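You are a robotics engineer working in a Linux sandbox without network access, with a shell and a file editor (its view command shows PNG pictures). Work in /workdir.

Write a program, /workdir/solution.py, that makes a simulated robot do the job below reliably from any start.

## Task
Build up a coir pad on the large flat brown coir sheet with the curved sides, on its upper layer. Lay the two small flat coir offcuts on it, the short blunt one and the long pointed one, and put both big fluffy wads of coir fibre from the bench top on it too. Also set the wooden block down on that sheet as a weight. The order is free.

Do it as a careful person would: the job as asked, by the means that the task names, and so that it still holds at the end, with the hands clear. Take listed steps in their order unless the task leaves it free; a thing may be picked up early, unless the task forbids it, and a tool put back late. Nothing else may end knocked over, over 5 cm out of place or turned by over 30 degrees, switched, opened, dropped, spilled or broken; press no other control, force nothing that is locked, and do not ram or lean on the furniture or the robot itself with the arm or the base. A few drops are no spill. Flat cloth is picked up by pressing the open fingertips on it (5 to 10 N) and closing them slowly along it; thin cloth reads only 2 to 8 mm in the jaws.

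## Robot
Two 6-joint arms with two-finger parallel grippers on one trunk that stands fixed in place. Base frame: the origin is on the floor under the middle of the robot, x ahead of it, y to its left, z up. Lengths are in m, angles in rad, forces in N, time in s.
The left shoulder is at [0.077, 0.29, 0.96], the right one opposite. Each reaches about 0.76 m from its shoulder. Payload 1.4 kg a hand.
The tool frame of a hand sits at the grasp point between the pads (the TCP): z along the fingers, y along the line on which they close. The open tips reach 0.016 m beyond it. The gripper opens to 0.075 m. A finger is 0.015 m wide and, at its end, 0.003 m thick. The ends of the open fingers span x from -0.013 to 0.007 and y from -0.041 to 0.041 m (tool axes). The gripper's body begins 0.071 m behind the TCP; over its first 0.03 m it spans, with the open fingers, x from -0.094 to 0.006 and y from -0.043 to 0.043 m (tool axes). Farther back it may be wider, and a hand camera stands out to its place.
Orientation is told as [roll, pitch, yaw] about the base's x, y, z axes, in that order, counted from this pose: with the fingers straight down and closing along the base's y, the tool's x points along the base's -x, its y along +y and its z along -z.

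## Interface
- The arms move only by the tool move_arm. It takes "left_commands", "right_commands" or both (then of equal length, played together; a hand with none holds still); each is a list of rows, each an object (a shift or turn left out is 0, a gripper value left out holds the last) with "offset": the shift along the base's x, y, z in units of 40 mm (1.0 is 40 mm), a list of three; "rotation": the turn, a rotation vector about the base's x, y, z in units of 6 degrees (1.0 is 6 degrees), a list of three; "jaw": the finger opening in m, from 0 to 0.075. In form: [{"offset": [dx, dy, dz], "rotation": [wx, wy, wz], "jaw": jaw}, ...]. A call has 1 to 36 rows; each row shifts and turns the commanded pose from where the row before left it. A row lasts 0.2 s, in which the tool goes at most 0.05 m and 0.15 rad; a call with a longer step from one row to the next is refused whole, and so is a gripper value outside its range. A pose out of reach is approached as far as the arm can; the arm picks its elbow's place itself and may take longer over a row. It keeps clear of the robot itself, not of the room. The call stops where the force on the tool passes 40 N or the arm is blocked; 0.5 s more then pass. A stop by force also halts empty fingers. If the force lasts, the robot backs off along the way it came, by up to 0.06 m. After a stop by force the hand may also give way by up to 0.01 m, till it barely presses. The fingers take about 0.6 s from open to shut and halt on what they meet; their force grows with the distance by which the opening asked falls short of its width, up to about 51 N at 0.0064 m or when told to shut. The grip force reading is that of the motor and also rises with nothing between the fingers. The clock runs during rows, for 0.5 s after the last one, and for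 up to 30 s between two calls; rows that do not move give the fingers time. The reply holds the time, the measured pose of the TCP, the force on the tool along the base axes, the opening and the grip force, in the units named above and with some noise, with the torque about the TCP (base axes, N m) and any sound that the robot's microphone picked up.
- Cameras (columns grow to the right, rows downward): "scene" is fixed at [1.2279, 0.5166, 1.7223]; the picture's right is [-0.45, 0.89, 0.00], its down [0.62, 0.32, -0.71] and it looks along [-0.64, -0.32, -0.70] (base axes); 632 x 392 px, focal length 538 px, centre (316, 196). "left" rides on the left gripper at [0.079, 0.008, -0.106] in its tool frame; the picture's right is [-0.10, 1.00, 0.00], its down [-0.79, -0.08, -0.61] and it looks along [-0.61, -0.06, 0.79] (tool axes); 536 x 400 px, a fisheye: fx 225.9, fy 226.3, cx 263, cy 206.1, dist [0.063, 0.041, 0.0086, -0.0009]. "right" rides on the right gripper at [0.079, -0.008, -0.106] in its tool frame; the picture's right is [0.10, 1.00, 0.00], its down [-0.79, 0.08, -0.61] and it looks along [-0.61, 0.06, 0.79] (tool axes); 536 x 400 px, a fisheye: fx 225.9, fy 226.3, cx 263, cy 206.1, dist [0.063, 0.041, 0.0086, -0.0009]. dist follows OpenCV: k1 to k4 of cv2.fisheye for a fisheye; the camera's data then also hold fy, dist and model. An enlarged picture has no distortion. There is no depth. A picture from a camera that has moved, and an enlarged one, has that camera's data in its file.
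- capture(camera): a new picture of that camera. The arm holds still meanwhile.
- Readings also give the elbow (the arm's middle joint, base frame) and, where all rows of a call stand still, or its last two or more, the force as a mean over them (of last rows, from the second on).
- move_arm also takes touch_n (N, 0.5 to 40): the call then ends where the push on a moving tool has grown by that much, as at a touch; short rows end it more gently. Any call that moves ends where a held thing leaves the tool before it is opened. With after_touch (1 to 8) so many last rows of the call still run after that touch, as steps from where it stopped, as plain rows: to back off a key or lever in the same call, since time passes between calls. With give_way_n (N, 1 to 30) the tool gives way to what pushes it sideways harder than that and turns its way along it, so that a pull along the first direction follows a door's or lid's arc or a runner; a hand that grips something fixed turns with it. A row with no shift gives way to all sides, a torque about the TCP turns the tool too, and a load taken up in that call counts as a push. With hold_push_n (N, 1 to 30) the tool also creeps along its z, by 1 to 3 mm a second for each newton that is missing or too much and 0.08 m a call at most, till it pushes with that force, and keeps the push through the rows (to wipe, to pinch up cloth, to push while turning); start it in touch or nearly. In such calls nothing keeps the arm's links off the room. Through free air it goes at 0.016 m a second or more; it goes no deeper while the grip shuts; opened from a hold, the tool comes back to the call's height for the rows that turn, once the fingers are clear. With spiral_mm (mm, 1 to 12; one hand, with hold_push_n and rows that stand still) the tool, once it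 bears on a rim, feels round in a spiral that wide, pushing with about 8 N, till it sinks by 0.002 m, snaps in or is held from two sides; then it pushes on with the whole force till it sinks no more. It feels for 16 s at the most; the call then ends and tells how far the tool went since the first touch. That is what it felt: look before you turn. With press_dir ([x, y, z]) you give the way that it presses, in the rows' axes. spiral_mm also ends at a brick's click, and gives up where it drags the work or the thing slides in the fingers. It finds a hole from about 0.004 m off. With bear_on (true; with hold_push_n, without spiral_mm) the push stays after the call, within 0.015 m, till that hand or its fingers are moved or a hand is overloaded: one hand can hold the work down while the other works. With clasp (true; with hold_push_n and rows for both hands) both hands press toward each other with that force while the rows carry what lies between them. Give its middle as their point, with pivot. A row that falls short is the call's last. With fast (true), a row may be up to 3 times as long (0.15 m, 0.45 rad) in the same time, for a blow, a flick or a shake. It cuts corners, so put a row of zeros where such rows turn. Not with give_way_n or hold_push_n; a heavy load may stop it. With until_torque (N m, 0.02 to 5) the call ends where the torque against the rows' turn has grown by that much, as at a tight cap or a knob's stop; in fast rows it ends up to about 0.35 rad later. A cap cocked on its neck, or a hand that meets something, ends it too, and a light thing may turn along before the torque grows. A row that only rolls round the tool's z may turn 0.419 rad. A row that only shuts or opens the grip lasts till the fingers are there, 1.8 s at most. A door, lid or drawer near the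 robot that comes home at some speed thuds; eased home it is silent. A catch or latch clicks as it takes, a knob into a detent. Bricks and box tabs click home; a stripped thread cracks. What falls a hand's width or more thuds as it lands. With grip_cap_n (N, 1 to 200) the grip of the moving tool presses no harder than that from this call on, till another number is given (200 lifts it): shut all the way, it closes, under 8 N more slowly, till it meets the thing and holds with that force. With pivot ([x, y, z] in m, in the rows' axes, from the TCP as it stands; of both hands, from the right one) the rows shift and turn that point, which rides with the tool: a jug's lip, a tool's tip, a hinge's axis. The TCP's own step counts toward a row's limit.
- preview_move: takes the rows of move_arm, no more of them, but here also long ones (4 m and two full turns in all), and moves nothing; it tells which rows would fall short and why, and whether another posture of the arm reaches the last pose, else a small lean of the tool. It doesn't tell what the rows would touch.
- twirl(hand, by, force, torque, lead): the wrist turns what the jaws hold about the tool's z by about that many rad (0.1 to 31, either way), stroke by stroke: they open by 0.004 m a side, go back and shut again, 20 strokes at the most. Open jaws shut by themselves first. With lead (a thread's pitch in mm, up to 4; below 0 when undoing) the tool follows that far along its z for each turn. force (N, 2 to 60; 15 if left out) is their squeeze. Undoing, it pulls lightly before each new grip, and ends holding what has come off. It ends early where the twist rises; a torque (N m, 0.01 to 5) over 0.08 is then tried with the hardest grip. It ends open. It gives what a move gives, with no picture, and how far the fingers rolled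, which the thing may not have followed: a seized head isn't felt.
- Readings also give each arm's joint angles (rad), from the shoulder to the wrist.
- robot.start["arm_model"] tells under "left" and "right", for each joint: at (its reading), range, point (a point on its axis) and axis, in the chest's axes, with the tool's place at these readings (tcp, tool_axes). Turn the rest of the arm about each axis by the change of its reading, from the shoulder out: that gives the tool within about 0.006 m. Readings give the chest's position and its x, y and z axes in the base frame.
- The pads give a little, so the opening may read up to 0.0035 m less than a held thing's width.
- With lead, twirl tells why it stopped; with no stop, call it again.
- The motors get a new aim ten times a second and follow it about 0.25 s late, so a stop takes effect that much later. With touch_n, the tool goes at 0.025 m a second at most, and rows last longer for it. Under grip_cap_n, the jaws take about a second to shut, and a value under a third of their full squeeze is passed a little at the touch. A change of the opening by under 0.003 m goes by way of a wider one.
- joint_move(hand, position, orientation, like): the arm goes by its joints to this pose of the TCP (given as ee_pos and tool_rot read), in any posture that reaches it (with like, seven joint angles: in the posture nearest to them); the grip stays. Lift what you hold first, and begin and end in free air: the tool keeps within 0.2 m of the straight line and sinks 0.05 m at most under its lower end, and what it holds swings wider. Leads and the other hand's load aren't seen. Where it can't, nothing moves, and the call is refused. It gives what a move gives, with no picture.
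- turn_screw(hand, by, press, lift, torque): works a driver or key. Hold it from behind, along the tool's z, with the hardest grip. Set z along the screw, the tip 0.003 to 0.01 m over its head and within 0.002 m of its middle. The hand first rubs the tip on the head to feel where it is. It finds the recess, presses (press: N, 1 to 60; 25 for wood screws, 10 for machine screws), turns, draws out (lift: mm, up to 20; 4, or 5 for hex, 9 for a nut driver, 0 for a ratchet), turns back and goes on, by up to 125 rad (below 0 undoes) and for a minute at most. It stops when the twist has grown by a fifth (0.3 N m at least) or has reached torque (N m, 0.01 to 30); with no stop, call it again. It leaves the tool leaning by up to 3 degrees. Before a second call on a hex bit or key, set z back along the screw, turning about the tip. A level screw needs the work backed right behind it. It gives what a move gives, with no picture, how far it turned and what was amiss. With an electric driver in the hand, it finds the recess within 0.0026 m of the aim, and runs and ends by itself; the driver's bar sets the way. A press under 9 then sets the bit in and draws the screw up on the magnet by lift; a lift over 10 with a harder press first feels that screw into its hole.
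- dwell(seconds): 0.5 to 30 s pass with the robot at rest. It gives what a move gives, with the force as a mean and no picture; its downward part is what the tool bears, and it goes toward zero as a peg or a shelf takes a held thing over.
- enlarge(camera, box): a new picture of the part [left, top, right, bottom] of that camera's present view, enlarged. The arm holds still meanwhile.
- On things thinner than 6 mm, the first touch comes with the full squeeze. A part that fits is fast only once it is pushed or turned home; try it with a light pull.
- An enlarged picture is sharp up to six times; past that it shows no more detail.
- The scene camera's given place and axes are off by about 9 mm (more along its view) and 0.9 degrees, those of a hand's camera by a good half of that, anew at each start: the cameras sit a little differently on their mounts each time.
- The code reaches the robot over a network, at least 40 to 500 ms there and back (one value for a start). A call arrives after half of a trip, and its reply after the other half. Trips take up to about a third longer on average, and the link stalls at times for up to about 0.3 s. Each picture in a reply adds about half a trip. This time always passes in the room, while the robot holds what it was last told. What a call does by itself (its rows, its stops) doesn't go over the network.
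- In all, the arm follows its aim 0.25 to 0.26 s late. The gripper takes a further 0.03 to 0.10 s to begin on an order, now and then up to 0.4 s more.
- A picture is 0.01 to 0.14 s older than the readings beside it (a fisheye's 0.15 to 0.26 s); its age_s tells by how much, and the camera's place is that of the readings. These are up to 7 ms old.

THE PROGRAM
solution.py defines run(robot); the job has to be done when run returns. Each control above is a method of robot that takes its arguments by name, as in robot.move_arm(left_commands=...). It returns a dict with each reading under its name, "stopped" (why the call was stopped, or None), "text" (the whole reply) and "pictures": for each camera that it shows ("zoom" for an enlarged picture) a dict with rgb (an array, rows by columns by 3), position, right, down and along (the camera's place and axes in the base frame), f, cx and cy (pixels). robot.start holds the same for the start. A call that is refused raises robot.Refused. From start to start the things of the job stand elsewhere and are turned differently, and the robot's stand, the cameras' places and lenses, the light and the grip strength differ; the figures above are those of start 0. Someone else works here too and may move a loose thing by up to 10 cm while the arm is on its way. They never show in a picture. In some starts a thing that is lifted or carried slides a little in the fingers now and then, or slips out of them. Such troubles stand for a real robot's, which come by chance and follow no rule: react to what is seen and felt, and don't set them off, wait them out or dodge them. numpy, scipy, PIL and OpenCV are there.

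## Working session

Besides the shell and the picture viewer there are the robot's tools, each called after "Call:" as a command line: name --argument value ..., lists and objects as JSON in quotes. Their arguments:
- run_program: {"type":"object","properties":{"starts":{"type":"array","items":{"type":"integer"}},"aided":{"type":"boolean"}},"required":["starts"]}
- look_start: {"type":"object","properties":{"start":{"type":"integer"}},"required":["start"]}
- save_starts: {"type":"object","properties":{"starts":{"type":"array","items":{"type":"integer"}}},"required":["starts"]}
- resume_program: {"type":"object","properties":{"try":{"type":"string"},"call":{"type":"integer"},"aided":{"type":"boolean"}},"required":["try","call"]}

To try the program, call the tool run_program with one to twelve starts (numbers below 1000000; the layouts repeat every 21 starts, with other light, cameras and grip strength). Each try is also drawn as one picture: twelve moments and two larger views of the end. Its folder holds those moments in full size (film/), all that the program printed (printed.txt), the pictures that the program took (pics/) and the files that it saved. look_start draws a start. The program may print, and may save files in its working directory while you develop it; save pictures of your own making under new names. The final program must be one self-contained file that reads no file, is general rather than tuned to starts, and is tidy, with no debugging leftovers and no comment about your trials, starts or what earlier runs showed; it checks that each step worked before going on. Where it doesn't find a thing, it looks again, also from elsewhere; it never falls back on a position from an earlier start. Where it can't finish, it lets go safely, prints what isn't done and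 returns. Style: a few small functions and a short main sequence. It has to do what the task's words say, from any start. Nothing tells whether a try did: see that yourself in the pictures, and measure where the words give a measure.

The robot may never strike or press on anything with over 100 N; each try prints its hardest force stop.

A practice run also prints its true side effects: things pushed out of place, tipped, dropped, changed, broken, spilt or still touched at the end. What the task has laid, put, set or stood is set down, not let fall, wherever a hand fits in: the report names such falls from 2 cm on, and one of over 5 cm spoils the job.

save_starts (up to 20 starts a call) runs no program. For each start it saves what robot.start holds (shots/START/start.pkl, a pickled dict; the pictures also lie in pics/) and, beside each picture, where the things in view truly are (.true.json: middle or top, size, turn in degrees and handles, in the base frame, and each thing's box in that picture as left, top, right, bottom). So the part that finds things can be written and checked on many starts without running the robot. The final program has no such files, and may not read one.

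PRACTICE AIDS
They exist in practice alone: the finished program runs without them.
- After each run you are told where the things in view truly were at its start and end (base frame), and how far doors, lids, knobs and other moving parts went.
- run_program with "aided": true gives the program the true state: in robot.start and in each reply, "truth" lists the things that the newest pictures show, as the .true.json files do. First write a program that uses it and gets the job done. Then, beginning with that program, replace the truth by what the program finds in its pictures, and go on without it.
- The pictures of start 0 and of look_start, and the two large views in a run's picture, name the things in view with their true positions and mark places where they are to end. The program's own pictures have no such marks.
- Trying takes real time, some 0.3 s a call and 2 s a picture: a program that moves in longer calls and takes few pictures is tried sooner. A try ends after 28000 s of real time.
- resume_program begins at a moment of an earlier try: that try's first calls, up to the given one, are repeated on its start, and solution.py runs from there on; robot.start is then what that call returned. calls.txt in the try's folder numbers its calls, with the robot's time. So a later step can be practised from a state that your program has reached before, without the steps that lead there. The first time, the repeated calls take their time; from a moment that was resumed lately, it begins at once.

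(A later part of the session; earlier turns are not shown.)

Call:
run_program --starts '[212,213,214,215,216,217,218,219,220,221,222,229]'

```text
start 212: the program ran to its end; ended at 324 s after 214 calls; force stops 0; side effects: none; picture: runs/051_start212/film.png
truly, at the start (base frame, m): narrow coir offcut middle [0.38, -0.25, 0.751], its own corners [[0.338, -0.246, 0.751], [0.35, -0.277, 0.751], [0.418, -0.253, 0.751], [0.414, -0.226, 0.751]], 100% lying open; pale coir ply middle [0.415, -0.029, 0.752], its own corners [[0.246, 0.035, 0.752], [0.249, -0.064, 0.752], [0.582, -0.126, 0.752], [0.587, 0.057, 0.752]], 100% lying open; pointed coir offcut middle [0.267, -0.182, 0.751], its own corners [[0.189, -0.184, 0.751], [0.189, -0.19, 0.751], [0.347, -0.183, 0.751], [0.342, -0.154, 0.751]], 100% lying open; coir wad middle [0.383, 0.163, 0.77]; coir wad middle [0.551, 0.182, 0.763]; wooden pressing block middle [0.453, 0.349, 0.77], turned 103.0 degrees; long coir sheet middle [0.425, -0.029, 0.751], its own corners [[0.226, 0.036, 0.751], [0.228, -0.064, 0.751], [0.622, -0.126, 0.751], [0.629, 0.054, 0.751]], 100% lying open
truly, at the end (base frame, m): narrow coir offcut middle [0.294, -0.037, 0.757], its own corners [[0.286, -0.076, 0.756], [0.318, -0.066, 0.756], [0.301, -0.002, 0.755], [0.273, -0.005, 0.757]], 100% lying open; pale coir ply middle [0.414, -0.036, 0.752], its own corners [[0.243, 0.02, 0.752], [0.25, -0.079, 0.752], [0.586, -0.125, 0.752], [0.583, 0.059, 0.752]], 100% lying open; pointed coir offcut middle [0.4, -0.087, 0.758], its own corners [[0.331, -0.059, 0.756], [0.328, -0.064, 0.757], [0.467, -0.118, 0.754], [0.474, -0.089, 0.753]], 100% lying open; coir wad middle [0.333, -0.011, 0.778]; coir wad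 middle [0.535, -0.042, 0.765]; wooden pressing block middle [0.434, -0.021, 0.772], turned 102.0 degrees; stapler arm middle [0.345, 0.598, 0.788], turned to -0.0 degrees (shut 0.0, open 5.0); black stapler middle [0.345, 0.6, 0.77], turned -82.0 degrees; plywood glue board middle [0.52, 0.585, 0.754], turned -90.0 degrees; wooden stirring stick middle [0.51, 0.685, 0.753], turned 2.0 degrees
truly, parts that move: stapler arm turns from 0 (shut) to 5 (open) degrees: -0 at the start, -0 to -0 on the way, -0 at the end

start 213: the program ran to its end; ended at 572 s after 333 calls; force stops 0; side effects: none; picture: runs/051_start213/film.png
truly, at the start (base frame, m): narrow coir offcut middle [0.43, -0.3, 0.751], its own corners [[0.388, -0.295, 0.751], [0.4, -0.327, 0.751], [0.468, -0.303, 0.751], [0.464, -0.276, 0.751]], 100% lying open; pale coir ply middle [0.465, -0.079, 0.752], its own corners [[0.296, -0.015, 0.752], [0.299, -0.114, 0.752], [0.632, -0.176, 0.752], [0.637, 0.007, 0.752]], 100% lying open; pointed coir offcut middle [0.317, -0.232, 0.751], its own corners [[0.239, -0.234, 0.751], [0.239, -0.24, 0.751], [0.397, -0.233, 0.751], [0.392, -0.204, 0.751]], 100% lying open; coir wad middle [0.433, 0.113, 0.77]; coir wad middle [0.601, 0.132, 0.763]; wooden pressing block middle [0.632, 0.28, 0.77], turned 106.0 degrees; long coir sheet middle [0.475, -0.079, 0.751], its own corners [[0.276, -0.014, 0.751], [0.278, -0.114, 0.751], [0.672, -0.176, 0.751], [0.679, 0.004, 0.751]], 100% lying open; stapler arm middle [0.395, 0.548, 0.788], turned to -0.0 degrees (shut 0.0, open 5.0); black stapler middle [0.395, 0.55, 0.77], turned -82.0 degrees
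truly, at the end (base frame, m): narrow coir offcut middle [0.354, -0.08, 0.757], its own corners [[0.34, -0.117, 0.756], [0.374, -0.113, 0.755], [0.364, -0.045, 0.753], [0.337, -0.045, 0.758]], 100% lying open; pale coir ply middle [0.467, -0.084, 0.752], its own corners [[0.298, -0.022, 0.752], [0.301, -0.121, 0.752], [0.635, -0.18, 0.752], [0.638, 0.004, 0.752]], 100% lying open; pointed coir offcut middle [0.451, -0.127, 0.758], its own corners [[0.38, -0.103, 0.756], [0.377, -0.107, 0.756], [0.519, -0.155, 0.755], [0.525, -0.126, 0.755]], 100% lying open; coir wad middle [0.397, -0.061, 0.775]; coir wad middle [0.591, -0.089, 0.765]; wooden pressing block middle [0.72, 0.253, 0.77], turned 103.0 degrees; stapler arm middle [0.395, 0.548, 0.788], turned to -0.0 degrees (shut 0.0, open 5.0); black stapler middle [0.395, 0.55, 0.77], turned -82.0 degrees; plywood glue board middle [0.57, 0.535, 0.754], turned -90.0 degrees; wooden stirring stick middle [0.56, 0.635, 0.753], turned 2.0 degrees; long coir sheet middle [0.477, -0.084, 0.751], its own corners [[0.278, -0.021, 0.751], [0.28, -0.121, 0.751], [0.675, -0.179, 0.751], [0.68, 0.001, 0.751]], 100% lying open
truly, parts that move: stapler arm turns from 0 (shut) to 5 (open) degrees: -0 at the start, -0 to -0 on the way, -0 at the end
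Not done: the block (row 8 steps farther than a row can; nothing moved).
Not done: the whole pad (it is not to be seen on the sheet).

start 214: the program ran to its end; ended at 337 s after 211 calls; force stops 0; side effects: none; picture: runs/051_start214/film.png
truly, at the start (base frame, m): narrow coir offcut middle [0.38, -0.25, 0.751], its own corners [[0.338, -0.245, 0.751], [0.35, -0.277, 0.751], [0.418, -0.253, 0.751], [0.414, -0.226, 0.751]], 100% lying open; pale coir ply middle [0.415, -0.029, 0.752], its own corners [[0.246, 0.035, 0.752], [0.249, -0.064, 0.752], [0.582, -0.126, 0.752], [0.587, 0.057, 0.752]], 100% lying open; pointed coir offcut middle [0.267, -0.182, 0.751], its own corners [[0.189, -0.184, 0.751], [0.189, -0.19, 0.751], [0.347, -0.183, 0.751], [0.342, -0.154, 0.751]], 100% lying open; coir wad middle [0.383, 0.163, 0.77]; coir wad middle [0.551, 0.182, 0.763]; wooden pressing block middle [0.405, 0.329, 0.77], turned -95.0 degrees; long coir sheet middle [0.425, -0.029, 0.751], its own corners [[0.226, 0.036, 0.751], [0.228, -0.064, 0.751], [0.622, -0.126, 0.751], [0.629, 0.054, 0.751]], 100% lying open; stapler arm middle [0.345, 0.598, 0.788], turned to -0.0 degrees (shut 0.0, open 5.0); black stapler middle [0.345, 0.6, 0.77], turned -82.0 degrees
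truly, at the end (base frame, m): narrow coir offcut middle [0.307, -0.014, 0.759], its own corners [[0.295, -0.047, 0.753], [0.328, -0.042, 0.753], [0.315, 0.016, 0.753], [0.288, 0.014, 0.754]], 96% lying open; pale coir ply middle [0.413, -0.03, 0.752], its own corners [[0.245, 0.035, 0.752], [0.247, -0.064, 0.752], [0.579, -0.13, 0.752], [0.587, 0.054, 0.752]], 100% lying open; pointed coir offcut middle [0.389, -0.08, 0.757], its own corners [[0.321, -0.048, 0.753], [0.318, -0.052, 0.753], [0.453, -0.116, 0.755], [0.462, -0.087, 0.753]], 100% lying open; coir wad middle [0.346, -0.009, 0.78]; coir wad middle [0.535, -0.039, 0.765]; wooden pressing block middle [0.439, -0.014, 0.772], turned 101.0 degrees; stapler arm middle [0.345, 0.598, 0.788], turned to -0.0 degrees (shut 0.0, open 5.0); black stapler middle [0.345, 0.6, 0.77], turned -82.0 degrees; plywood glue board middle [0.52, 0.585, 0.754], turned -90.0 degrees; wooden stirring stick middle [0.51, 0.685, 0.753], turned 2.0 degrees
truly, parts that move: stapler arm turns from 0 (shut) to 5 (open) degrees: -0 at the start, -0 to -0 on the way, -0 at the end

start 215: the program ran to its end; ended at 386 s after 215 calls; force stops 0; side effects: none; picture: runs/051_start215/film.png
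truly, at the start (base frame, m): narrow coir offcut middle [0.38, -0.3, 0.751], its own corners [[0.338, -0.296, 0.751], [0.35, -0.327, 0.751], [0.418, -0.303, 0.751], [0.414, -0.276, 0.751]], 100% lying open; pale coir ply middle [0.415, -0.079, 0.752], its own corners [[0.246, -0.015, 0.752], [0.249, -0.114, 0.752], [0.582, -0.176, 0.752], [0.587, 0.007, 0.752]], 100% lying open; pointed coir offcut middle [0.267, -0.232, 0.751], its own corners [[0.189, -0.234, 0.751], [0.189, -0.24, 0.751], [0.347, -0.233, 0.751], [0.342, -0.204, 0.751]], 100% lying open; coir wad middle [0.383, 0.113, 0.77]; coir wad middle [0.551, 0.132, 0.763]; wooden pressing block middle [0.346, 0.391, 0.77], turned 0.0 degrees; long coir sheet middle [0.425, -0.079, 0.751], its own corners [[0.226, -0.014, 0.751], [0.228, -0.114, 0.751], [0.622, -0.176, 0.751], [0.629, 0.004, 0.751]], 100% lying open; sponge middle [0.7, -0.139, 0.766]; stapler arm middle [0.345, 0.548, 0.788], turned to -0.0 degrees (shut 0.0, open 5.0); black stapler middle [0.345, 0.55, 0.77], turned -82.0 degrees; plywood glue board middle [0.52, 0.535, 0.754], turned -90.0 degrees
truly, at the end (base frame, m): narrow coir offcut middle [0.299, -0.09, 0.757], its own corners [[0.286, -0.127, 0.755], [0.319, -0.122, 0.755], [0.309, -0.056, 0.755], [0.282, -0.055, 0.756]], 100% lying open; pale coir ply middle [0.416, -0.09, 0.752], its own corners [[0.244, -0.036, 0.752], [0.252, -0.135, 0.752], [0.589, -0.177, 0.752], [0.583, 0.007, 0.752]], 100% lying open; pointed coir offcut middle [0.409, -0.146, 0.759], its own corners [[0.333, -0.137, 0.762], [0.332, -0.142, 0.763], [0.48, -0.161, 0.769], [0.482, -0.132, 0.769]], 100% lying open; coir wad middle [0.347, -0.077, 0.773]; coir wad middle [0.534, -0.094, 0.765];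 wooden pressing block middle [0.44, -0.082, 0.773], turned -77.0 degrees; stapler arm middle [0.345, 0.548, 0.788], turned to -0.0 degrees (shut 0.0, open 5.0); black stapler middle [0.345, 0.55, 0.77], turned -82.0 degrees; plywood glue board middle [0.52, 0.535, 0.754], turned -90.0 degrees; wooden stirring stick middle [0.51, 0.635, 0.753], turned 2.0 degrees; long coir sheet middle [0.426, -0.089, 0.751], its own corners [[0.224, -0.037, 0.751], [0.231, -0.137, 0.751], [0.629, -0.175, 0.751], [0.625, 0.006, 0.751]], 100% lying open; kitchen scale middle [0.43, 0.76, 0.759], turned 90.0 degrees
truly, parts that move: stapler arm turns from 0 (shut) to 5 (open) degrees: -0 at the start, -0 to -0 on the way, -0 at the end

start 216: the program ran to its end; ended at 381 s after 219 calls; force stops 0; side effects: none; picture: runs/051_start216/film.png
truly, at the start (base frame, m): narrow coir offcut middle [0.43, -0.25, 0.751], its own corners [[0.388, -0.246, 0.751], [0.4, -0.277, 0.751], [0.468, -0.253, 0.751], [0.464, -0.226, 0.751]], 100% lying open; pale coir ply middle [0.465, -0.029, 0.752], its own corners [[0.296, 0.035, 0.752], [0.299, -0.064, 0.752], [0.632, -0.126, 0.752], [0.637, 0.057, 0.752]], 100% lying open; pointed coir offcut middle [0.317, -0.182, 0.751], its own corners [[0.239, -0.184, 0.751], [0.239, -0.19, 0.751], [0.397, -0.183, 0.751], [0.392, -0.154, 0.751]], 100% lying open; coir wad middle [0.433, 0.163, 0.77]; coir wad middle [0.601, 0.182, 0.763]; wooden pressing block middle [0.633, 0.322, 0.77], turned -40.0 degrees; long coir sheet middle [0.475, -0.029, 0.751], its own corners [[0.276, 0.036, 0.751], [0.278, -0.064, 0.751], [0.672, -0.126, 0.751], [0.679, 0.054, 0.751]], 100% lying open
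truly, at the end (base frame, m): narrow coir offcut middle [0.347, -0.062, 0.759], its own corners [[0.34, -0.1, 0.755], [0.372, -0.09, 0.754], [0.352, -0.027, 0.754], [0.325, -0.031, 0.753]], 100% lying open; pale coir ply middle [0.469, -0.048, 0.752], its own corners [[0.296, 0.002, 0.752], [0.306, -0.096, 0.752], [0.643, -0.132, 0.752], [0.634, 0.052, 0.752]], 100% lying open; pointed coir offcut middle [0.487, -0.1, 0.757], its own corners [[0.418, -0.072, 0.753], [0.416, -0.076, 0.753], [0.554, -0.133, 0.756], [0.561, -0.104, 0.753]], 100% lying open; coir wad middle [0.397, -0.039, 0.773]; coir wad middle [0.588, -0.046, 0.765]; wooden pressing block middle [0.492, -0.033, 0.773], turned -77.0 degrees; stapler arm middle [0.395, 0.598, 0.788], turned to -0.0 degrees (shut 0.0, open 5.0); black stapler middle [0.395, 0.6, 0.77], turned -82.0 degrees; plywood glue board middle [0.57, 0.585, 0.754], turned -90.0 degrees
truly, parts that move: stapler arm turns from 0 (shut) to 5 (open) degrees: -0 at the start, -0 to -0 on the way, -0 at the end

start 217: the program ran to its end; ended at 387 s after 213 calls; force stops 0; side effects: none; picture: runs/051_start217/film.png
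truly, at the start (base frame, m): narrow coir offcut middle [0.48, -0.25, 0.751], its own corners [[0.438, -0.245, 0.751], [0.45, -0.277, 0.751], [0.518, -0.253, 0.751], [0.514, -0.226, 0.751]], 100% lying open; pale coir ply middle [0.515, -0.029, 0.752], its own corners [[0.346, 0.035, 0.752], [0.349, -0.064, 0.752], [0.682, -0.126, 0.752], [0.687, 0.057, 0.752]], 100% lying open; pointed coir offcut middle [0.367, -0.182, 0.751], its own corners [[0.289, -0.184, 0.751], [0.289, -0.19, 0.751], [0.447, -0.183, 0.751], [0.442, -0.154, 0.751]], 100% lying open; coir wad middle [0.483, 0.163, 0.77]; coir wad middle [0.651, 0.182, 0.763]; wooden pressing block middle [0.669, 0.301, 0.77], turned 47.0 degrees; long coir sheet middle [0.525, -0.029, 0.751], its own corners [[0.326, 0.036, 0.751], [0.328, -0.064, 0.751], [0.722, -0.126, 0.751], [0.729, 0.054, 0.751]], 100% lying open
truly, at the end (base frame, m): narrow coir offcut middle [0.398, -0.016, 0.759], its own corners [[0.383, -0.047, 0.753], [0.417, -0.045, 0.753], [0.41, 0.013, 0.753], [0.383, 0.015, 0.754]], 100% lying open; pale coir ply middle [0.513, -0.03, 0.752], its own corners [[0.344, 0.034, 0.752], [0.346, -0.065, 0.752], [0.679, -0.128, 0.752], [0.685, 0.056, 0.752]], 100% lying open; pointed coir offcut middle [0.518, -0.069, 0.756], its own corners [[0.445, -0.042, 0.753], [0.443, -0.047, 0.754], [0.587, -0.101, 0.766], [0.595, -0.072, 0.764]], 100% lying open; coir wad middle [0.441, -0.006, 0.78]; coir wad middle [0.635, -0.038, 0.768]; wooden pressing block middle [0.533, -0.017, 0.773], turned -81.0 degrees; stapler arm middle [0.445, 0.598, 0.788], turned to -0.0 degrees (shut 0.0, open 5.0); black stapler middle [0.445, 0.6, 0.77], turned -82.0 degrees; plywood glue board middle [0.62, 0.585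, 0.754], turned -90.0 degrees
truly, parts that move: stapler arm turns from 0 (shut) to 5 (open) degrees: -0 at the start, -0 to -0 on the way, -0 at the end

start 218: the program ran to its end; ended at 348 s after 215 calls; force stops 0; side effects: none; picture: runs/051_start218/film.png
truly, at the start (base frame, m): narrow coir offcut middle [0.43, -0.3, 0.751], its own corners [[0.388, -0.296, 0.751], [0.4, -0.327, 0.751], [0.468, -0.303, 0.751], [0.464, -0.276, 0.751]], 100% lying open; pale coir ply middle [0.465, -0.079, 0.752], its own corners [[0.296, -0.015, 0.752], [0.299, -0.114, 0.752], [0.632, -0.176, 0.752], [0.637, 0.007, 0.752]], 100% lying open; pointed coir offcut middle [0.317, -0.232, 0.751], its own corners [[0.239, -0.234, 0.751], [0.239, -0.24, 0.751], [0.397, -0.233, 0.751], [0.392, -0.204, 0.751]], 100% lying open; coir wad middle [0.433, 0.113, 0.77]; coir wad middle [0.601, 0.132, 0.763]; wooden pressing block middle [0.456, 0.347, 0.77], turned 159.0 degrees; long coir sheet middle [0.475, -0.079, 0.751], its own corners [[0.276, -0.014, 0.751], [0.278, -0.114, 0.751], [0.672, -0.176, 0.751], [0.679, 0.004, 0.751]], 100% lying open; sponge middle [0.75, -0.148, 0.766]
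truly, at the end (base frame, m): narrow coir offcut middle [0.353, -0.071, 0.757], its own corners [[0.334, -0.106, 0.755], [0.368, -0.106, 0.755], [0.367, -0.038, 0.754], [0.341, -0.034, 0.755]], 100% lying open; pale coir ply middle [0.464, -0.08, 0.752], its own corners [[0.295, -0.017, 0.752], [0.298, -0.116, 0.752], [0.631, -0.177, 0.752], [0.636, 0.007, 0.752]], 100% lying open; pointed coir offcut middle [0.45, -0.128, 0.758], its own corners [[0.383, -0.097, 0.754], [0.38, -0.102, 0.754], [0.515, -0.163, 0.755], [0.523, -0.134, 0.756]], 100% lying open; coir wad middle [0.399, -0.054, 0.773]; coir wad middle [0.588, -0.09, 0.765]; wooden pressing block middle [0.492, -0.065, 0.772], turned 100.0 degrees; stapler arm middle [0.395, 0.548, 0.788], turned to -0.0 degrees (shut 0.0, open 5.0); black stapler middle [0.395, 0.55, 0.77], turned -82.0 degrees; plywood glue board middle [0.57, 0.535, 0.754], turned -90.0 degrees; wooden stirring stick middle [0.56, 0.635, 0.753], turned 2.0 degrees; long coir sheet middle [0.474, -0.08, 0.751], its own corners [[0.275, -0.016, 0.751], [0.277, -0.116, 0.751], [0.671, -0.176, 0.751], [0.677, 0.004, 0.751]], 100% lying open
truly, parts that move: stapler arm turns from 0 (shut) to 5 (open) degrees: -0 at the start, -0 to -0 on the way, -0 at the end

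start 219: the program ran to its end; ended at 408 s after 256 calls; force stops 0; side effects: none; picture: runs/051_start219/film.png
truly, at the start (base frame, m): narrow coir offcut middle [0.43, -0.35, 0.751], its own corners [[0.388, -0.346, 0.751], [0.4, -0.377, 0.751], [0.468, -0.353, 0.751], [0.464, -0.326, 0.751]], 100% lying open; pale coir ply middle [0.465, -0.129, 0.752], its own corners [[0.296, -0.065, 0.752], [0.299, -0.164, 0.752], [0.632, -0.226, 0.752], [0.637, -0.043, 0.752]], 100% lying open; pointed coir offcut middle [0.317, -0.282, 0.751], its own corners [[0.239, -0.284, 0.751], [0.239, -0.29, 0.751], [0.397, -0.283, 0.751], [0.392, -0.254, 0.751]], 100% lying open; coir wad middle [0.433, 0.063, 0.77]; coir wad middle [0.601, 0.082, 0.763]; wooden pressing block middle [0.737, 0.218, 0.77], turned -137.0 degrees; long coir sheet middle [0.475, -0.129, 0.751], its own corners [[0.276, -0.064, 0.751], [0.278, -0.164, 0.751], [0.672, -0.226, 0.751], [0.679, -0.046, 0.751]], 100% lying open
truly, at the end (base frame, m): narrow coir offcut middle [0.313, -0.105, 0.757], its own corners [[0.314, -0.144, 0.756], [0.343, -0.127, 0.755], [0.311, -0.07, 0.755], [0.285, -0.078, 0.757]], 100% lying open; pale coir ply middle [0.451, -0.127, 0.752], its own corners [[0.283, -0.061, 0.752], [0.284, -0.16, 0.752], [0.616, -0.228, 0.752], [0.625, -0.044, 0.752]], 100% lying open; pointed coir offcut middle [0.437, -0.181, 0.758], its own corners [[0.376, -0.138, 0.753], [0.372, -0.141, 0.754], [0.495, -0.229, 0.763], [0.509, -0.204, 0.755]], 100% lying open; coir wad middle [0.363, -0.102, 0.774]; coir wad middle [0.572, -0.142, 0.765]; wooden pressing block middle [0.464, -0.119, 0.773], turned 99.0 degrees; stapler arm middle [0.395, 0.498,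 0.788], turned to -0.0 degrees (shut 0.0, open 5.0); black stapler middle [0.395, 0.5, 0.77], turned -82.0 degrees; plywood glue board middle [0.57, 0.485, 0.754], turned -90.0 degrees; long coir sheet middle [0.461, -0.128, 0.751], its own corners [[0.263, -0.06, 0.75], [0.263, -0.16, 0.75], [0.656, -0.228, 0.751], [0.666, -0.048, 0.751]], 100% lying open; wooden stirring stick middle [0.56, 0.585, 0.753], turned 2.0 degrees; kitchen scale middle [0.48, 0.71, 0.759], turned 90.0 degrees
truly, parts that move: stapler arm turns from 0 (shut) to 5 (open) degrees: -0 at the start, -0 to -0 on the way, -0 at the end

start 220: the program ran to its end; ended at 419 s after 267 calls; force stops 0; side effects: none; picture: runs/051_start220/film.png
truly, at the start (base frame, m): narrow coir offcut middle [0.38, -0.35, 0.751], its own corners [[0.338, -0.346, 0.751], [0.35, -0.377, 0.751], [0.418, -0.353, 0.751], [0.414, -0.326, 0.751]], 100% lying open; pale coir ply middle [0.415, -0.129, 0.752], its own corners [[0.246, -0.065, 0.752], [0.249, -0.164, 0.752], [0.582, -0.226, 0.752], [0.587, -0.043, 0.752]], 100% lying open; pointed coir offcut middle [0.267, -0.282, 0.751], its own corners [[0.189, -0.284, 0.751], [0.189, -0.29, 0.751], [0.347, -0.283, 0.751], [0.342, -0.254, 0.751]], 100% lying open; coir wad middle [0.383, 0.063, 0.77]; coir wad middle [0.551, 0.082, 0.763]; wooden pressing block middle [0.599, 0.202, 0.77], turned -108.0 degrees; long coir sheet middle [0.425, -0.129, 0.751], its own corners [[0.226, -0.064, 0.751], [0.228, -0.164, 0.751], [0.622, -0.226, 0.751], [0.629, -0.046, 0.751]], 100% lying open; stapler arm middle [0.345, 0.498, 0.788], turned to -0.0 degrees (shut 0.0, open 5.0)
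truly, at the end (base frame, m): narrow coir offcut middle [0.314, -0.129, 0.756], its own corners [[0.322, -0.169, 0.757], [0.349, -0.148, 0.755], [0.304, -0.093, 0.753], [0.281, -0.107, 0.759]], 100% lying open; pale coir ply middle [0.415, -0.129, 0.752], its own corners [[0.246, -0.065, 0.752], [0.249, -0.164, 0.752], [0.582, -0.226, 0.752], [0.587, -0.043, 0.752]], 100% lying open; pointed coir offcut middle [0.401, -0.174, 0.758], its own corners [[0.332, -0.146, 0.753], [0.329, -0.151, 0.753], [0.467, -0.203, 0.755], [0.474, -0.174, 0.756]], 100% lying open; coir wad middle [0.348, -0.109, 0.774]; coir wad middle [0.533, -0.144, 0.765]; wooden pressing block middle [0.437, -0.105, 0.772], turned 98.0 degrees; stapler arm middle [0.345, 0.498, 0.788], turned to -0.0 degrees (shut 0.0, open 5.0); black stapler middle [0.345, 0.5, 0.77], turned -82.0 degrees; plywood glue board middle [0.52, 0.485, 0.754], turned -90.0 degrees; wooden stirring stick middle [0.51, 0.585, 0.753], turned 2.0 degrees; long coir sheet middle [0.425, -0.129, 0.751], its own corners [[0.226, -0.064, 0.751], [0.228, -0.164, 0.751], [0.622, -0.226, 0.751], [0.629, -0.046, 0.751]], 100% lying open; kitchen scale middle [0.43, 0.71, 0.759], turned 90.0 degrees
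truly, parts that move: stapler arm turns from 0 (shut) to 5 (open) degrees: -0 at the start, -0 to -0 on the way, -0 at the end

start 221: the program ran to its end; ended at 377 s after 216 calls; force stops 0; side effects: none; picture: runs/051_start221/film.png
truly, at the start (base frame, m): narrow coir offcut middle [0.38, -0.3, 0.751], its own corners [[0.338, -0.296, 0.751], [0.35, -0.327, 0.751], [0.418, -0.303, 0.751], [0.414, -0.276, 0.751]], 100% lying open; pale coir ply middle [0.415, -0.079, 0.752], its own corners [[0.246, -0.015, 0.752], [0.249, -0.114, 0.752], [0.582, -0.176, 0.752], [0.587, 0.007, 0.752]], 100% lying open; pointed coir offcut middle [0.267, -0.232, 0.751], its own corners [[0.189, -0.234, 0.751], [0.189, -0.24, 0.751], [0.347, -0.233, 0.751], [0.342, -0.204, 0.751]], 100% lying open; coir wad middle [0.383, 0.113, 0.77]; coir wad middle [0.551, 0.132, 0.763]; wooden pressing block middle [0.563, 0.332, 0.77], turned -6.0 degrees; long coir sheet middle [0.425, -0.079, 0.751], its own corners [[0.226, -0.014, 0.751], [0.228, -0.114, 0.751], [0.622, -0.176, 0.751], [0.629, 0.004, 0.751]], 100% lying open; stapler arm middle [0.345, 0.548, 0.788], turned to -0.0 degrees (shut 0.0, open 5.0)
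truly, at the end (base frame, m): pale coir ply middle [0.415, -0.086, 0.752], its own corners [[0.244, -0.03, 0.752], [0.251, -0.128, 0.752], [0.586, -0.177, 0.752], [0.584, 0.007, 0.752]], 100% lying open; pointed coir offcut middle [0.408, -0.142, 0.76], its own corners [[0.34, -0.125, 0.753], [0.338, -0.13, 0.753], [0.469, -0.161, 0.753], [0.472, -0.131, 0.753]], 100% lying open; coir wad middle [0.34, -0.075, 0.777]; coir wad middle [0.534, -0.089, 0.765]; wooden pressing block middle [0.435, -0.071, 0.772], turned -78.0 degrees; stapler arm middle [0.345, 0.548, 0.788], turned to -0.0 degrees (shut 0.0, open 5.0); black stapler middle [0.345, 0.55, 0.77], turned -82.0 degrees; plywood glue board middle [0.52, 0.535, 0.754], turned -90.0 degrees; wooden stirring stick middle [0.51, 0.635, 0.753], turned 2.0 degrees; long coir sheet middle [0.426, -0.086, 0.751], its own corners [[0.224, -0.03, 0.751], [0.23, -0.129, 0.751], [0.626, -0.175, 0.751], [0.626, 0.006, 0.751]], 100% lying open; kitchen scale middle [0.43, 0.76, 0.759], turned 90.0 degrees
truly, parts that move: stapler arm turns from 0 (shut) to 5 (open) degrees: -0 at the start, -0 to -0 on the way, -0 at the end

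start 222: the program ran to its end; ended at 364 s after 216 calls; force stops 0; side effects: none; picture: runs/051_start222/film.png
truly, at the start (base frame, m): narrow coir offcut middle [0.38, -0.3, 0.751], its own corners [[0.338, -0.296, 0.751], [0.35, -0.327, 0.751], [0.418, -0.303, 0.751], [0.414, -0.276, 0.751]], 100% lying open; pale coir ply middle [0.415, -0.079, 0.752], its own corners [[0.246, -0.015, 0.752], [0.249, -0.114, 0.752], [0.582, -0.176, 0.752], [0.587, 0.007, 0.752]], 100% lying open; pointed coir offcut middle [0.267, -0.232, 0.751], its own corners [[0.189, -0.234, 0.751], [0.189, -0.24, 0.751], [0.347, -0.233, 0.751], [0.342, -0.204, 0.751]], 100% lying open; coir wad middle [0.383, 0.113, 0.77]; coir wad middle [0.551, 0.132, 0.763]; wooden pressing block middle [0.477, 0.357, 0.77], turned -114.0 degrees; long coir sheet middle [0.425, -0.079, 0.751], its own corners [[0.226, -0.014, 0.751], [0.228, -0.114, 0.751], [0.622, -0.176, 0.751], [0.629, 0.004, 0.751]], 100% lying open
truly, at the end (base frame, m): narrow coir offcut middle [0.282, -0.064, 0.757], its own corners [[0.272, -0.102, 0.755], [0.304, -0.094, 0.755], [0.29, -0.031, 0.756], [0.263, -0.031, 0.757]], 100% lying open; pale coir ply middle [0.409, -0.079, 0.752], its own corners [[0.24, -0.016, 0.752], [0.243, -0.115, 0.752], [0.576, -0.176, 0.752], [0.581, 0.008, 0.752]], 100% lying open; pointed coir offcut middle [0.4, -0.121, 0.756], its own corners [[0.33, -0.089, 0.753], [0.327, -0.094, 0.753], [0.465, -0.158, 0.767], [0.475, -0.129, 0.768]], 100% lying open; coir wad middle [0.334, -0.062, 0.774]; coir wad middle [0.526, -0.092, 0.765]; wooden pressing block middle [0.43, -0.07, 0.773], turned 100.0 degrees; stapler arm middle [0.345, 0.548, 0.788],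 turned to -0.0 degrees (shut 0.0, open 5.0); black stapler middle [0.345, 0.55, 0.77], turned -82.0 degrees; plywood glue board middle [0.52, 0.535, 0.754], turned -90.0 degrees; wooden stirring stick middle [0.51, 0.635, 0.753], turned 2.0 degrees; long coir sheet middle [0.419, -0.079, 0.751], its own corners [[0.22, -0.015, 0.751], [0.222, -0.115, 0.751], [0.616, -0.176, 0.751], [0.622, 0.005, 0.751]], 100% lying open; kitchen scale middle [0.43, 0.76, 0.759], turned 90.0 degrees
truly, parts that move: stapler arm turns from 0 (shut) to 5 (open) degrees: -0 at the start, -0 to -0 on the way, -0 at the end

start 229: the program ran to its end; ended at 392 s after 224 calls; force stops 0; side effects: none; picture: runs/051_start229/film.png
truly, at the start (base frame, m): narrow coir offcut middle [0.48, -0.3, 0.751], its own corners [[0.438, -0.296, 0.751], [0.45, -0.327, 0.751], [0.518, -0.303, 0.751], [0.514, -0.276, 0.751]], 100% lying open; pale coir ply middle [0.515, -0.079, 0.752], its own corners [[0.346, -0.015, 0.752], [0.349, -0.114, 0.752], [0.682, -0.176, 0.752], [0.687, 0.007, 0.752]], 100% lying open; pointed coir offcut middle [0.367, -0.232, 0.751], its own corners [[0.289, -0.234, 0.751], [0.289, -0.24, 0.751], [0.447, -0.233, 0.751], [0.442, -0.204, 0.751]], 100% lying open; coir wad middle [0.483, 0.113, 0.77]; coir wad middle [0.651, 0.132, 0.763]; wooden pressing block middle [0.558, 0.373, 0.77], turned 89.0 degrees; long coir sheet middle [0.525, -0.079, 0.751], its own corners [[0.326, -0.014, 0.751], [0.328, -0.114, 0.751], [0.722, -0.176, 0.751], [0.729, 0.004, 0.751]], 100% lying open
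truly, at the end (base frame, m): narrow coir offcut middle [0.403, -0.085, 0.757], its own corners [[0.392, -0.123, 0.754], [0.425, -0.116, 0.754], [0.412, -0.051, 0.755], [0.384, -0.052, 0.756]], 100% lying open; pale coir ply middle [0.517, -0.088, 0.752], its own corners [[0.345, -0.033, 0.752], [0.352, -0.131, 0.752], [0.688, -0.177, 0.752], [0.684, 0.007, 0.752]], 100% lying open; pointed coir offcut middle [0.52, -0.149, 0.758], its own corners [[0.45, -0.125, 0.753], [0.447, -0.13, 0.753], [0.587, -0.175, 0.756], [0.592, -0.145, 0.758]], 100% lying open; coir wad middle [0.453, -0.08, 0.773]; coir wad middle [0.647, -0.081, 0.765]; wooden pressing block middle [0.559, -0.083, 0.772], turned 109.0 degrees; stapler arm middle [0.445, 0.548, 0.788], turned to -0.0 degrees (shut 0.0, open 5.0); black stapler middle [0.445, 0.55, 0.77], turned -82.0 degrees; plywood glue board middle [0.62, 0.535, 0.754], turned -90.0 degrees
truly, parts that move: stapler arm turns from 0 (shut) to 5 (open) degrees: -0 at the start, -0 to -0 on the way, -0 at the end
```

```bash
cd /workdir; cat src/a_arm.py; cat runs/051_start213/printed.txt | tail -30; tail -20 runs/051_start213/calls.txt
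```

```text
"""Build up a coir pad: two offcuts, two wads and a wooden block go on the large sheet."""
import contextlib
import itertools
from collections import namedtuple

import cv2
import numpy as np
from scipy import ndimage, optimize
from scipy.spatial.transform import Rotation as Rot

BENCH = 0.75    # height of the bench top
TIP = 0.016     # reach of the fingertips beyond the TCP
OPEN = 0.075    # widest opening of the fingers
CLEAR = 0.11    # height at which an empty hand passes over everything
TRIES = 10      # how often a step is tried
UP = np.array([0.0, 0.0, 1.0])
FINGERTIP = np.array([0.002, 0.0015, 0.016])    # in tool axes, from the finger's pad
FINGER = np.array([[0.005, -0.002, 0.018], [0.005, 0.005, 0.018], [-0.008, 0.048, -0.05],
                   [-0.02, 0.05, -0.07], [-0.05, -0.003, -0.06], [-0.03, -0.003, -0.05]])
HAND = np.array([[0, 0.04, 0.012, 0.004], [-0.008, 0.04, -0.01, 0.008], [-0.02, 0.04, -0.035, 0.012],
                 [0, -0.04, 0.012, 0.004], [-0.008, -0.04, -0.01, 0.008], [-0.02, -0.04, -0.035, 0.012],
                 [0.079, 0, -0.106, 0.035]])    # balls round the open fingers and the camera
SHEET = np.array([[-189, 65], [-187, -35], [-119, -35], [-78, -70], [-40, -92], [60, -106], [140, -104],
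                  [207, -97], [214, 83], [141, 92], [60, 95], [-68, 92], [-103, 73], [-152, 62]]) / 1000
UPPER_LAYER = np.clip(SHEET, -0.17, 0.17).astype(np.float32)
BLOCK = np.array([0.11, 0.058, 0.04])
CORNERS = np.array([[-0.5, 0.5], [-0.5, -0.5], [0.5, -0.5], [0.5, 0.5]])

Pose = namedtuple("Pose", "xy angle")    # a place on the bench and a heading in degrees
Patch = namedtuple("Patch", "xy angle points")    # a pose with the points of a shape in its own axes

# Where things are to end, and where to look for them, in the sheet's axes.
NEAR_WAD_GOAL = Pose([-0.066, 0.015], 90)
FAR_WAD_GOAL = Pose([0.122, 0.008], -80)
BLOCK_GOAL = Pose([0.018, 0.022], -80)
OFFCUT_SPOTS = [[-0.07, -0.19], [-0.12, -0.12], [0.05, -0.25], [-0.08, -0.3], [0.1, -0.12]]
WAD_SPOTS = [[0.05, 0.2], [0.0, 0.04], [-0.04, 0.28], [0.15, 0.1], [0.15, 0.3]]
BLOCK_SPOTS = [[0.08, 0.42], [-0.05, 0.45], [0.2, 0.3], [0.03, 0.12], [0.15, 0.52]]

# For each offcut: its goal, how far behind its midline the hand pinches it, how high it is carried,
# how far before the goal it starts down, and how far the hand sinks as it lets go.
Kind = namedtuple("Kind", "goal behind height lead sink")
POINTED = Kind(Pose([0.02, -0.058], -10), 0.007, 0.08, 0.02, 0.007)
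BLUNT = Kind(Pose([-0.113, 0.012], 90), 0.01, 0.055, 0.0, 0.001)


class Failed(Exception):
    """A step did not work."""


class OutOfReach(Failed):
    """The arm cannot take up a pose."""


# ---------------------------------------------------------------- geometry

def turned(xy, angle):
    c, s = np.cos(np.radians(angle)), np.sin(np.radians(angle))
    return np.asarray(xy, float) @ np.array([[c, s], [-s, c]])


def heading(xy):
    return np.degrees(np.arctan2(xy[1], xy[0]))


def wrap(angle, period=360):
    return (angle + period / 2) % period - period / 2


def world(pose, xy):
    return pose.xy + turned(xy, pose.angle)


def local(pose, xy):
    return turned(xy - pose.xy, -pose.angle)


def on(pose, inner):
    return Pose(world(pose, inner.xy), pose.angle + inner.angle)


def above(xy, height):
    return np.array([xy[0], xy[1], BENCH + height])


def attitude(yaw, pitch=0, roll=0):
    """Turn of a hand from fingers down; pitch swings the fingers ahead, roll to the left."""
    return Rot.from_euler("ZXY", [yaw, roll, -pitch], degrees=True)


def tool_axes(rot):
    return rot.as_matrix() * [-1, 1, -1]


# ---------------------------------------------------------------- arms

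class Arm:
    """One arm with its camera. Poses are corrected for the tilt of the wrist."""

    def __init__(self, robot, side):
        self.robot, self.side, self.reading = robot, side, robot.start
        self.sign = 1 if side == "left" else -1
        self.shoulder = np.array([0.06, 0.3 * self.sign, 0.96])
        self.sag = np.zeros(3)      # true tilt less read tilt, about the arm's own axes
        self.mount = np.zeros(3)    # shift of the camera on its mount, in tool axes
        self.lift = 0.0             # true height less read height
        self.load = None            # least opening of the fingers while they hold a thing

    def read(self, name):
        return np.array(self.reading[f"{self.side}_{name}"], float)

    def bearing(self, point):
        return heading(point[:2] - self.shoulder[:2])

    def tilt(self, pos):
        return Rot.from_rotvec(attitude(self.bearing(pos)).apply(self.sag))

    @property
    def pos(self):
        return self.read("ee_pos") + UP * self.lift

    @property
    def rot(self):
        return self.tilt(self.pos) * Rot.from_euler("xyz", self.read("tool_rot"))

    @property
    def gap(self):
        return float(self.read("finger_gap"))

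    def reaches(self, pos, rot):
        """Whether a pose is within the arm's length and its wrist's range, and clear of the trunk."""
        x, _, z = tool_axes(self.tilt(pos).inv() * rot).T
        camera = pos + 0.079 * x - 0.106 * z
        wrist = pos - 0.0442 * x - 0.1664 * z - self.shoulder
        out = np.append(wrist[:2] / np.linalg.norm(wrist[:2]), 0)
        lean = np.arctan2(z @ out, -z[2])
        ahead, rise = wrist @ out - 0.02 - 0.074 * np.sin(lean), wrist[2] + 0.074 * np.cos(lean)
        span = np.hypot(ahead, rise)
        if not 0.12 < span < 0.502 or camera[0] < 0.195 and camera[2] < 1.0:
            return False
        forearm = np.arctan2(rise, ahead) - np.arccos((span**2 - 0.00604) / (0.5046 * span))
        front = out * np.cos(lean) + UP * np.sin(lean)
        spin = np.arctan2(np.cross(front, x) @ z, -front @ x)
        return abs(1.33 - lean + forearm) < 1.48 and abs(spin) < 1.97

    def leans(self, point, rot, most):
        """An attitude leaning ever farther out from the shoulder."""
        axis = np.append(turned([0, -1], self.bearing(point)), 0)
        return (Rot.from_rotvec(axis * lean, degrees=True) * rot for lean in range(0, most + 1, 3))

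    def eased(self, pos, rot):
        return next((lean for lean in self.leans(pos, rot, 21) if self.reaches(pos, lean)), rot)

    def play(self, rows, **options):
        self.reading = self.robot.move_arm(**{f"{self.side}_commands": rows}, **options)

    def check(self):
        stopped = self.reading["stopped"]
        if self.load and self.gap < self.load:
            self.load = None
            raise Failed("it is not in the fingers")
        if stopped and "left the tool" not in stopped:
            raise Failed(stopped)

    def move(self, pos, rot, jaw=None, within=0.004, step=0.03):
        """Go straight to a pose, and make up for what the soft joints leave."""
        for again in range(4):
            start, end = (r.as_euler("ZXY") for r in (self.rot, rot))
            shift = pos - self.pos
            count = max(np.linalg.norm(shift) / step, np.abs(end - start).sum() / 0.13)
            count = int(np.ceil(count + 1e-6))
            path = Rot.from_euler("ZXY", np.linspace(start, end, count + 1))
            path = Rot.concatenate([path[0]] + [self.eased(self.pos + shift * n / count, path[n])
                                                for n in range(1, count)] + [rot])
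            turns = (path[1:] * path[:-1].inv()).as_rotvec(degrees=True)
            grip = {} if jaw is None else {"jaw": jaw}
            self.play([{"offset": (shift / count / 0.04).tolist(), "rotation": (turn / 6).tolist(),
                        **grip} for turn in turns[:36]])
            self.check()
            miss = np.linalg.norm(pos - self.pos)
            held_up = again and miss > 0.015 and (pos - self.pos) @ shift > 0.7 * shift @ shift
            if held_up or miss < within and (rot * self.rot.inv()).magnitude() < 0.06:
                break
        if miss > within + 0.02:
            raise Failed(f"the {self.side} hand did not get to its place")

    def via(self, pos, rot, **options):
        self.move(pos, self.eased(pos, rot), within=0.02, **options)

    def rise(self, height, **options):
        if self.pos[2] < BENCH + height - 0.01:
            self.via(above(self.pos, height), self.rot, **options)

    def travel(self, pos, rot, **options):
        """Go to a pose by a way that passes over everything on the bench."""
        self.rise(CLEAR)
        if pos[2] < BENCH + CLEAR - 0.02:
            self.via(above(pos, CLEAR), rot, jaw=options.get("jaw"))
        self.move(pos, rot, **options)

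    def park(self):
        self.travel(np.array([0.28, 0.4 * self.sign, 0.97]), attitude(0), within=0.03)

    def press(self, force, rows):
        self.play(rows, hold_push_n=force, press_dir=[0, 0, -1])

    def stroke(self, force, gap):
        """Move the fingertips slowly to an opening while they press down."""
        for _ in range(3):
            if self.gap > gap + 0.005:
                self.press(force, jaw_rows(self.gap, gap, int((self.gap - gap) / 0.0028)))

    def grip(self, force, least):
        self.play([{"jaw": 0}] * 3, grip_cap_n=force)
        self.load = max(least, self.gap - 0.015)
        self.check()

    def release(self, opening=OPEN, shift=0 * UP):
        """Open the fingers slowly, while the hand shifts."""
        self.load = None
        rows = jaw_rows(self.gap, max(opening, self.gap), 8)
        self.play([dict(row, offset=(shift / 8 / 0.04).tolist()) for row in rows], grip_cap_n=200)

    def leaning(self, point, yaw, back=0.0):
        """The most upright reachable pose that points at a place from some way back."""
        for rot in self.leans(point, attitude(yaw), 60):
            pos = point + rot.apply(UP) * back
            if self.reaches(pos, rot):
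                return pos, rot
        raise OutOfReach(f"out of the {self.side} arm's reach")

    def picture(self):
        """A picture from this hand, with the camera's corrected place."""
        self.reading = self.robot.dwell(seconds=0.5)
        pic = dict(self.robot.capture(camera=self.side)["pictures"][self.side])
        tilt, axes = self.tilt(self.pos), tool_axes(self.rot)
        pic["position"] = self.pos + tilt.apply(pic["position"] - self.read("ee_pos")) + axes @ self.mount
        for key in ("right", "down", "along"):
            pic[key] = tilt.apply(pic[key])
        pic["hand"] = self.pos, axes, self.gap
        return pic

    def look(self, xy, yaw, back):
        self.travel(*self.leaning(above(xy, 0), yaw, back), jaw=OPEN, within=0.02)
        return self.picture()


def jaw_rows(start, end, count):
    return [{"jaw": float(gap)} for gap in np.clip(np.linspace(start, end, count + 1)[1:], 0, OPEN)]


Not done: the block (row 8 steps farther than a row can; nothing moved).
Not done: the whole pad (it is not to be seen on the sheet).
305 548.2 s capture
306 549.8 s move_arm
307 551.1 s dwell
308 551.5 s capture
309 553.1 s move_arm
310 554.5 s dwell
311 554.8 s capture
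312 556.4 s move_arm
313 557.7 s dwell
314 558.0 s capture
315 559.5 s move_arm
316 560.9 s dwell
317 561.2 s capture
318 562.8 s move_arm
319 564.1 s dwell
320 564.5 s capture
321 566.0 s move_arm
322 567.3 s dwell
323 567.6 s capture
324 572.2 s move_arm
```

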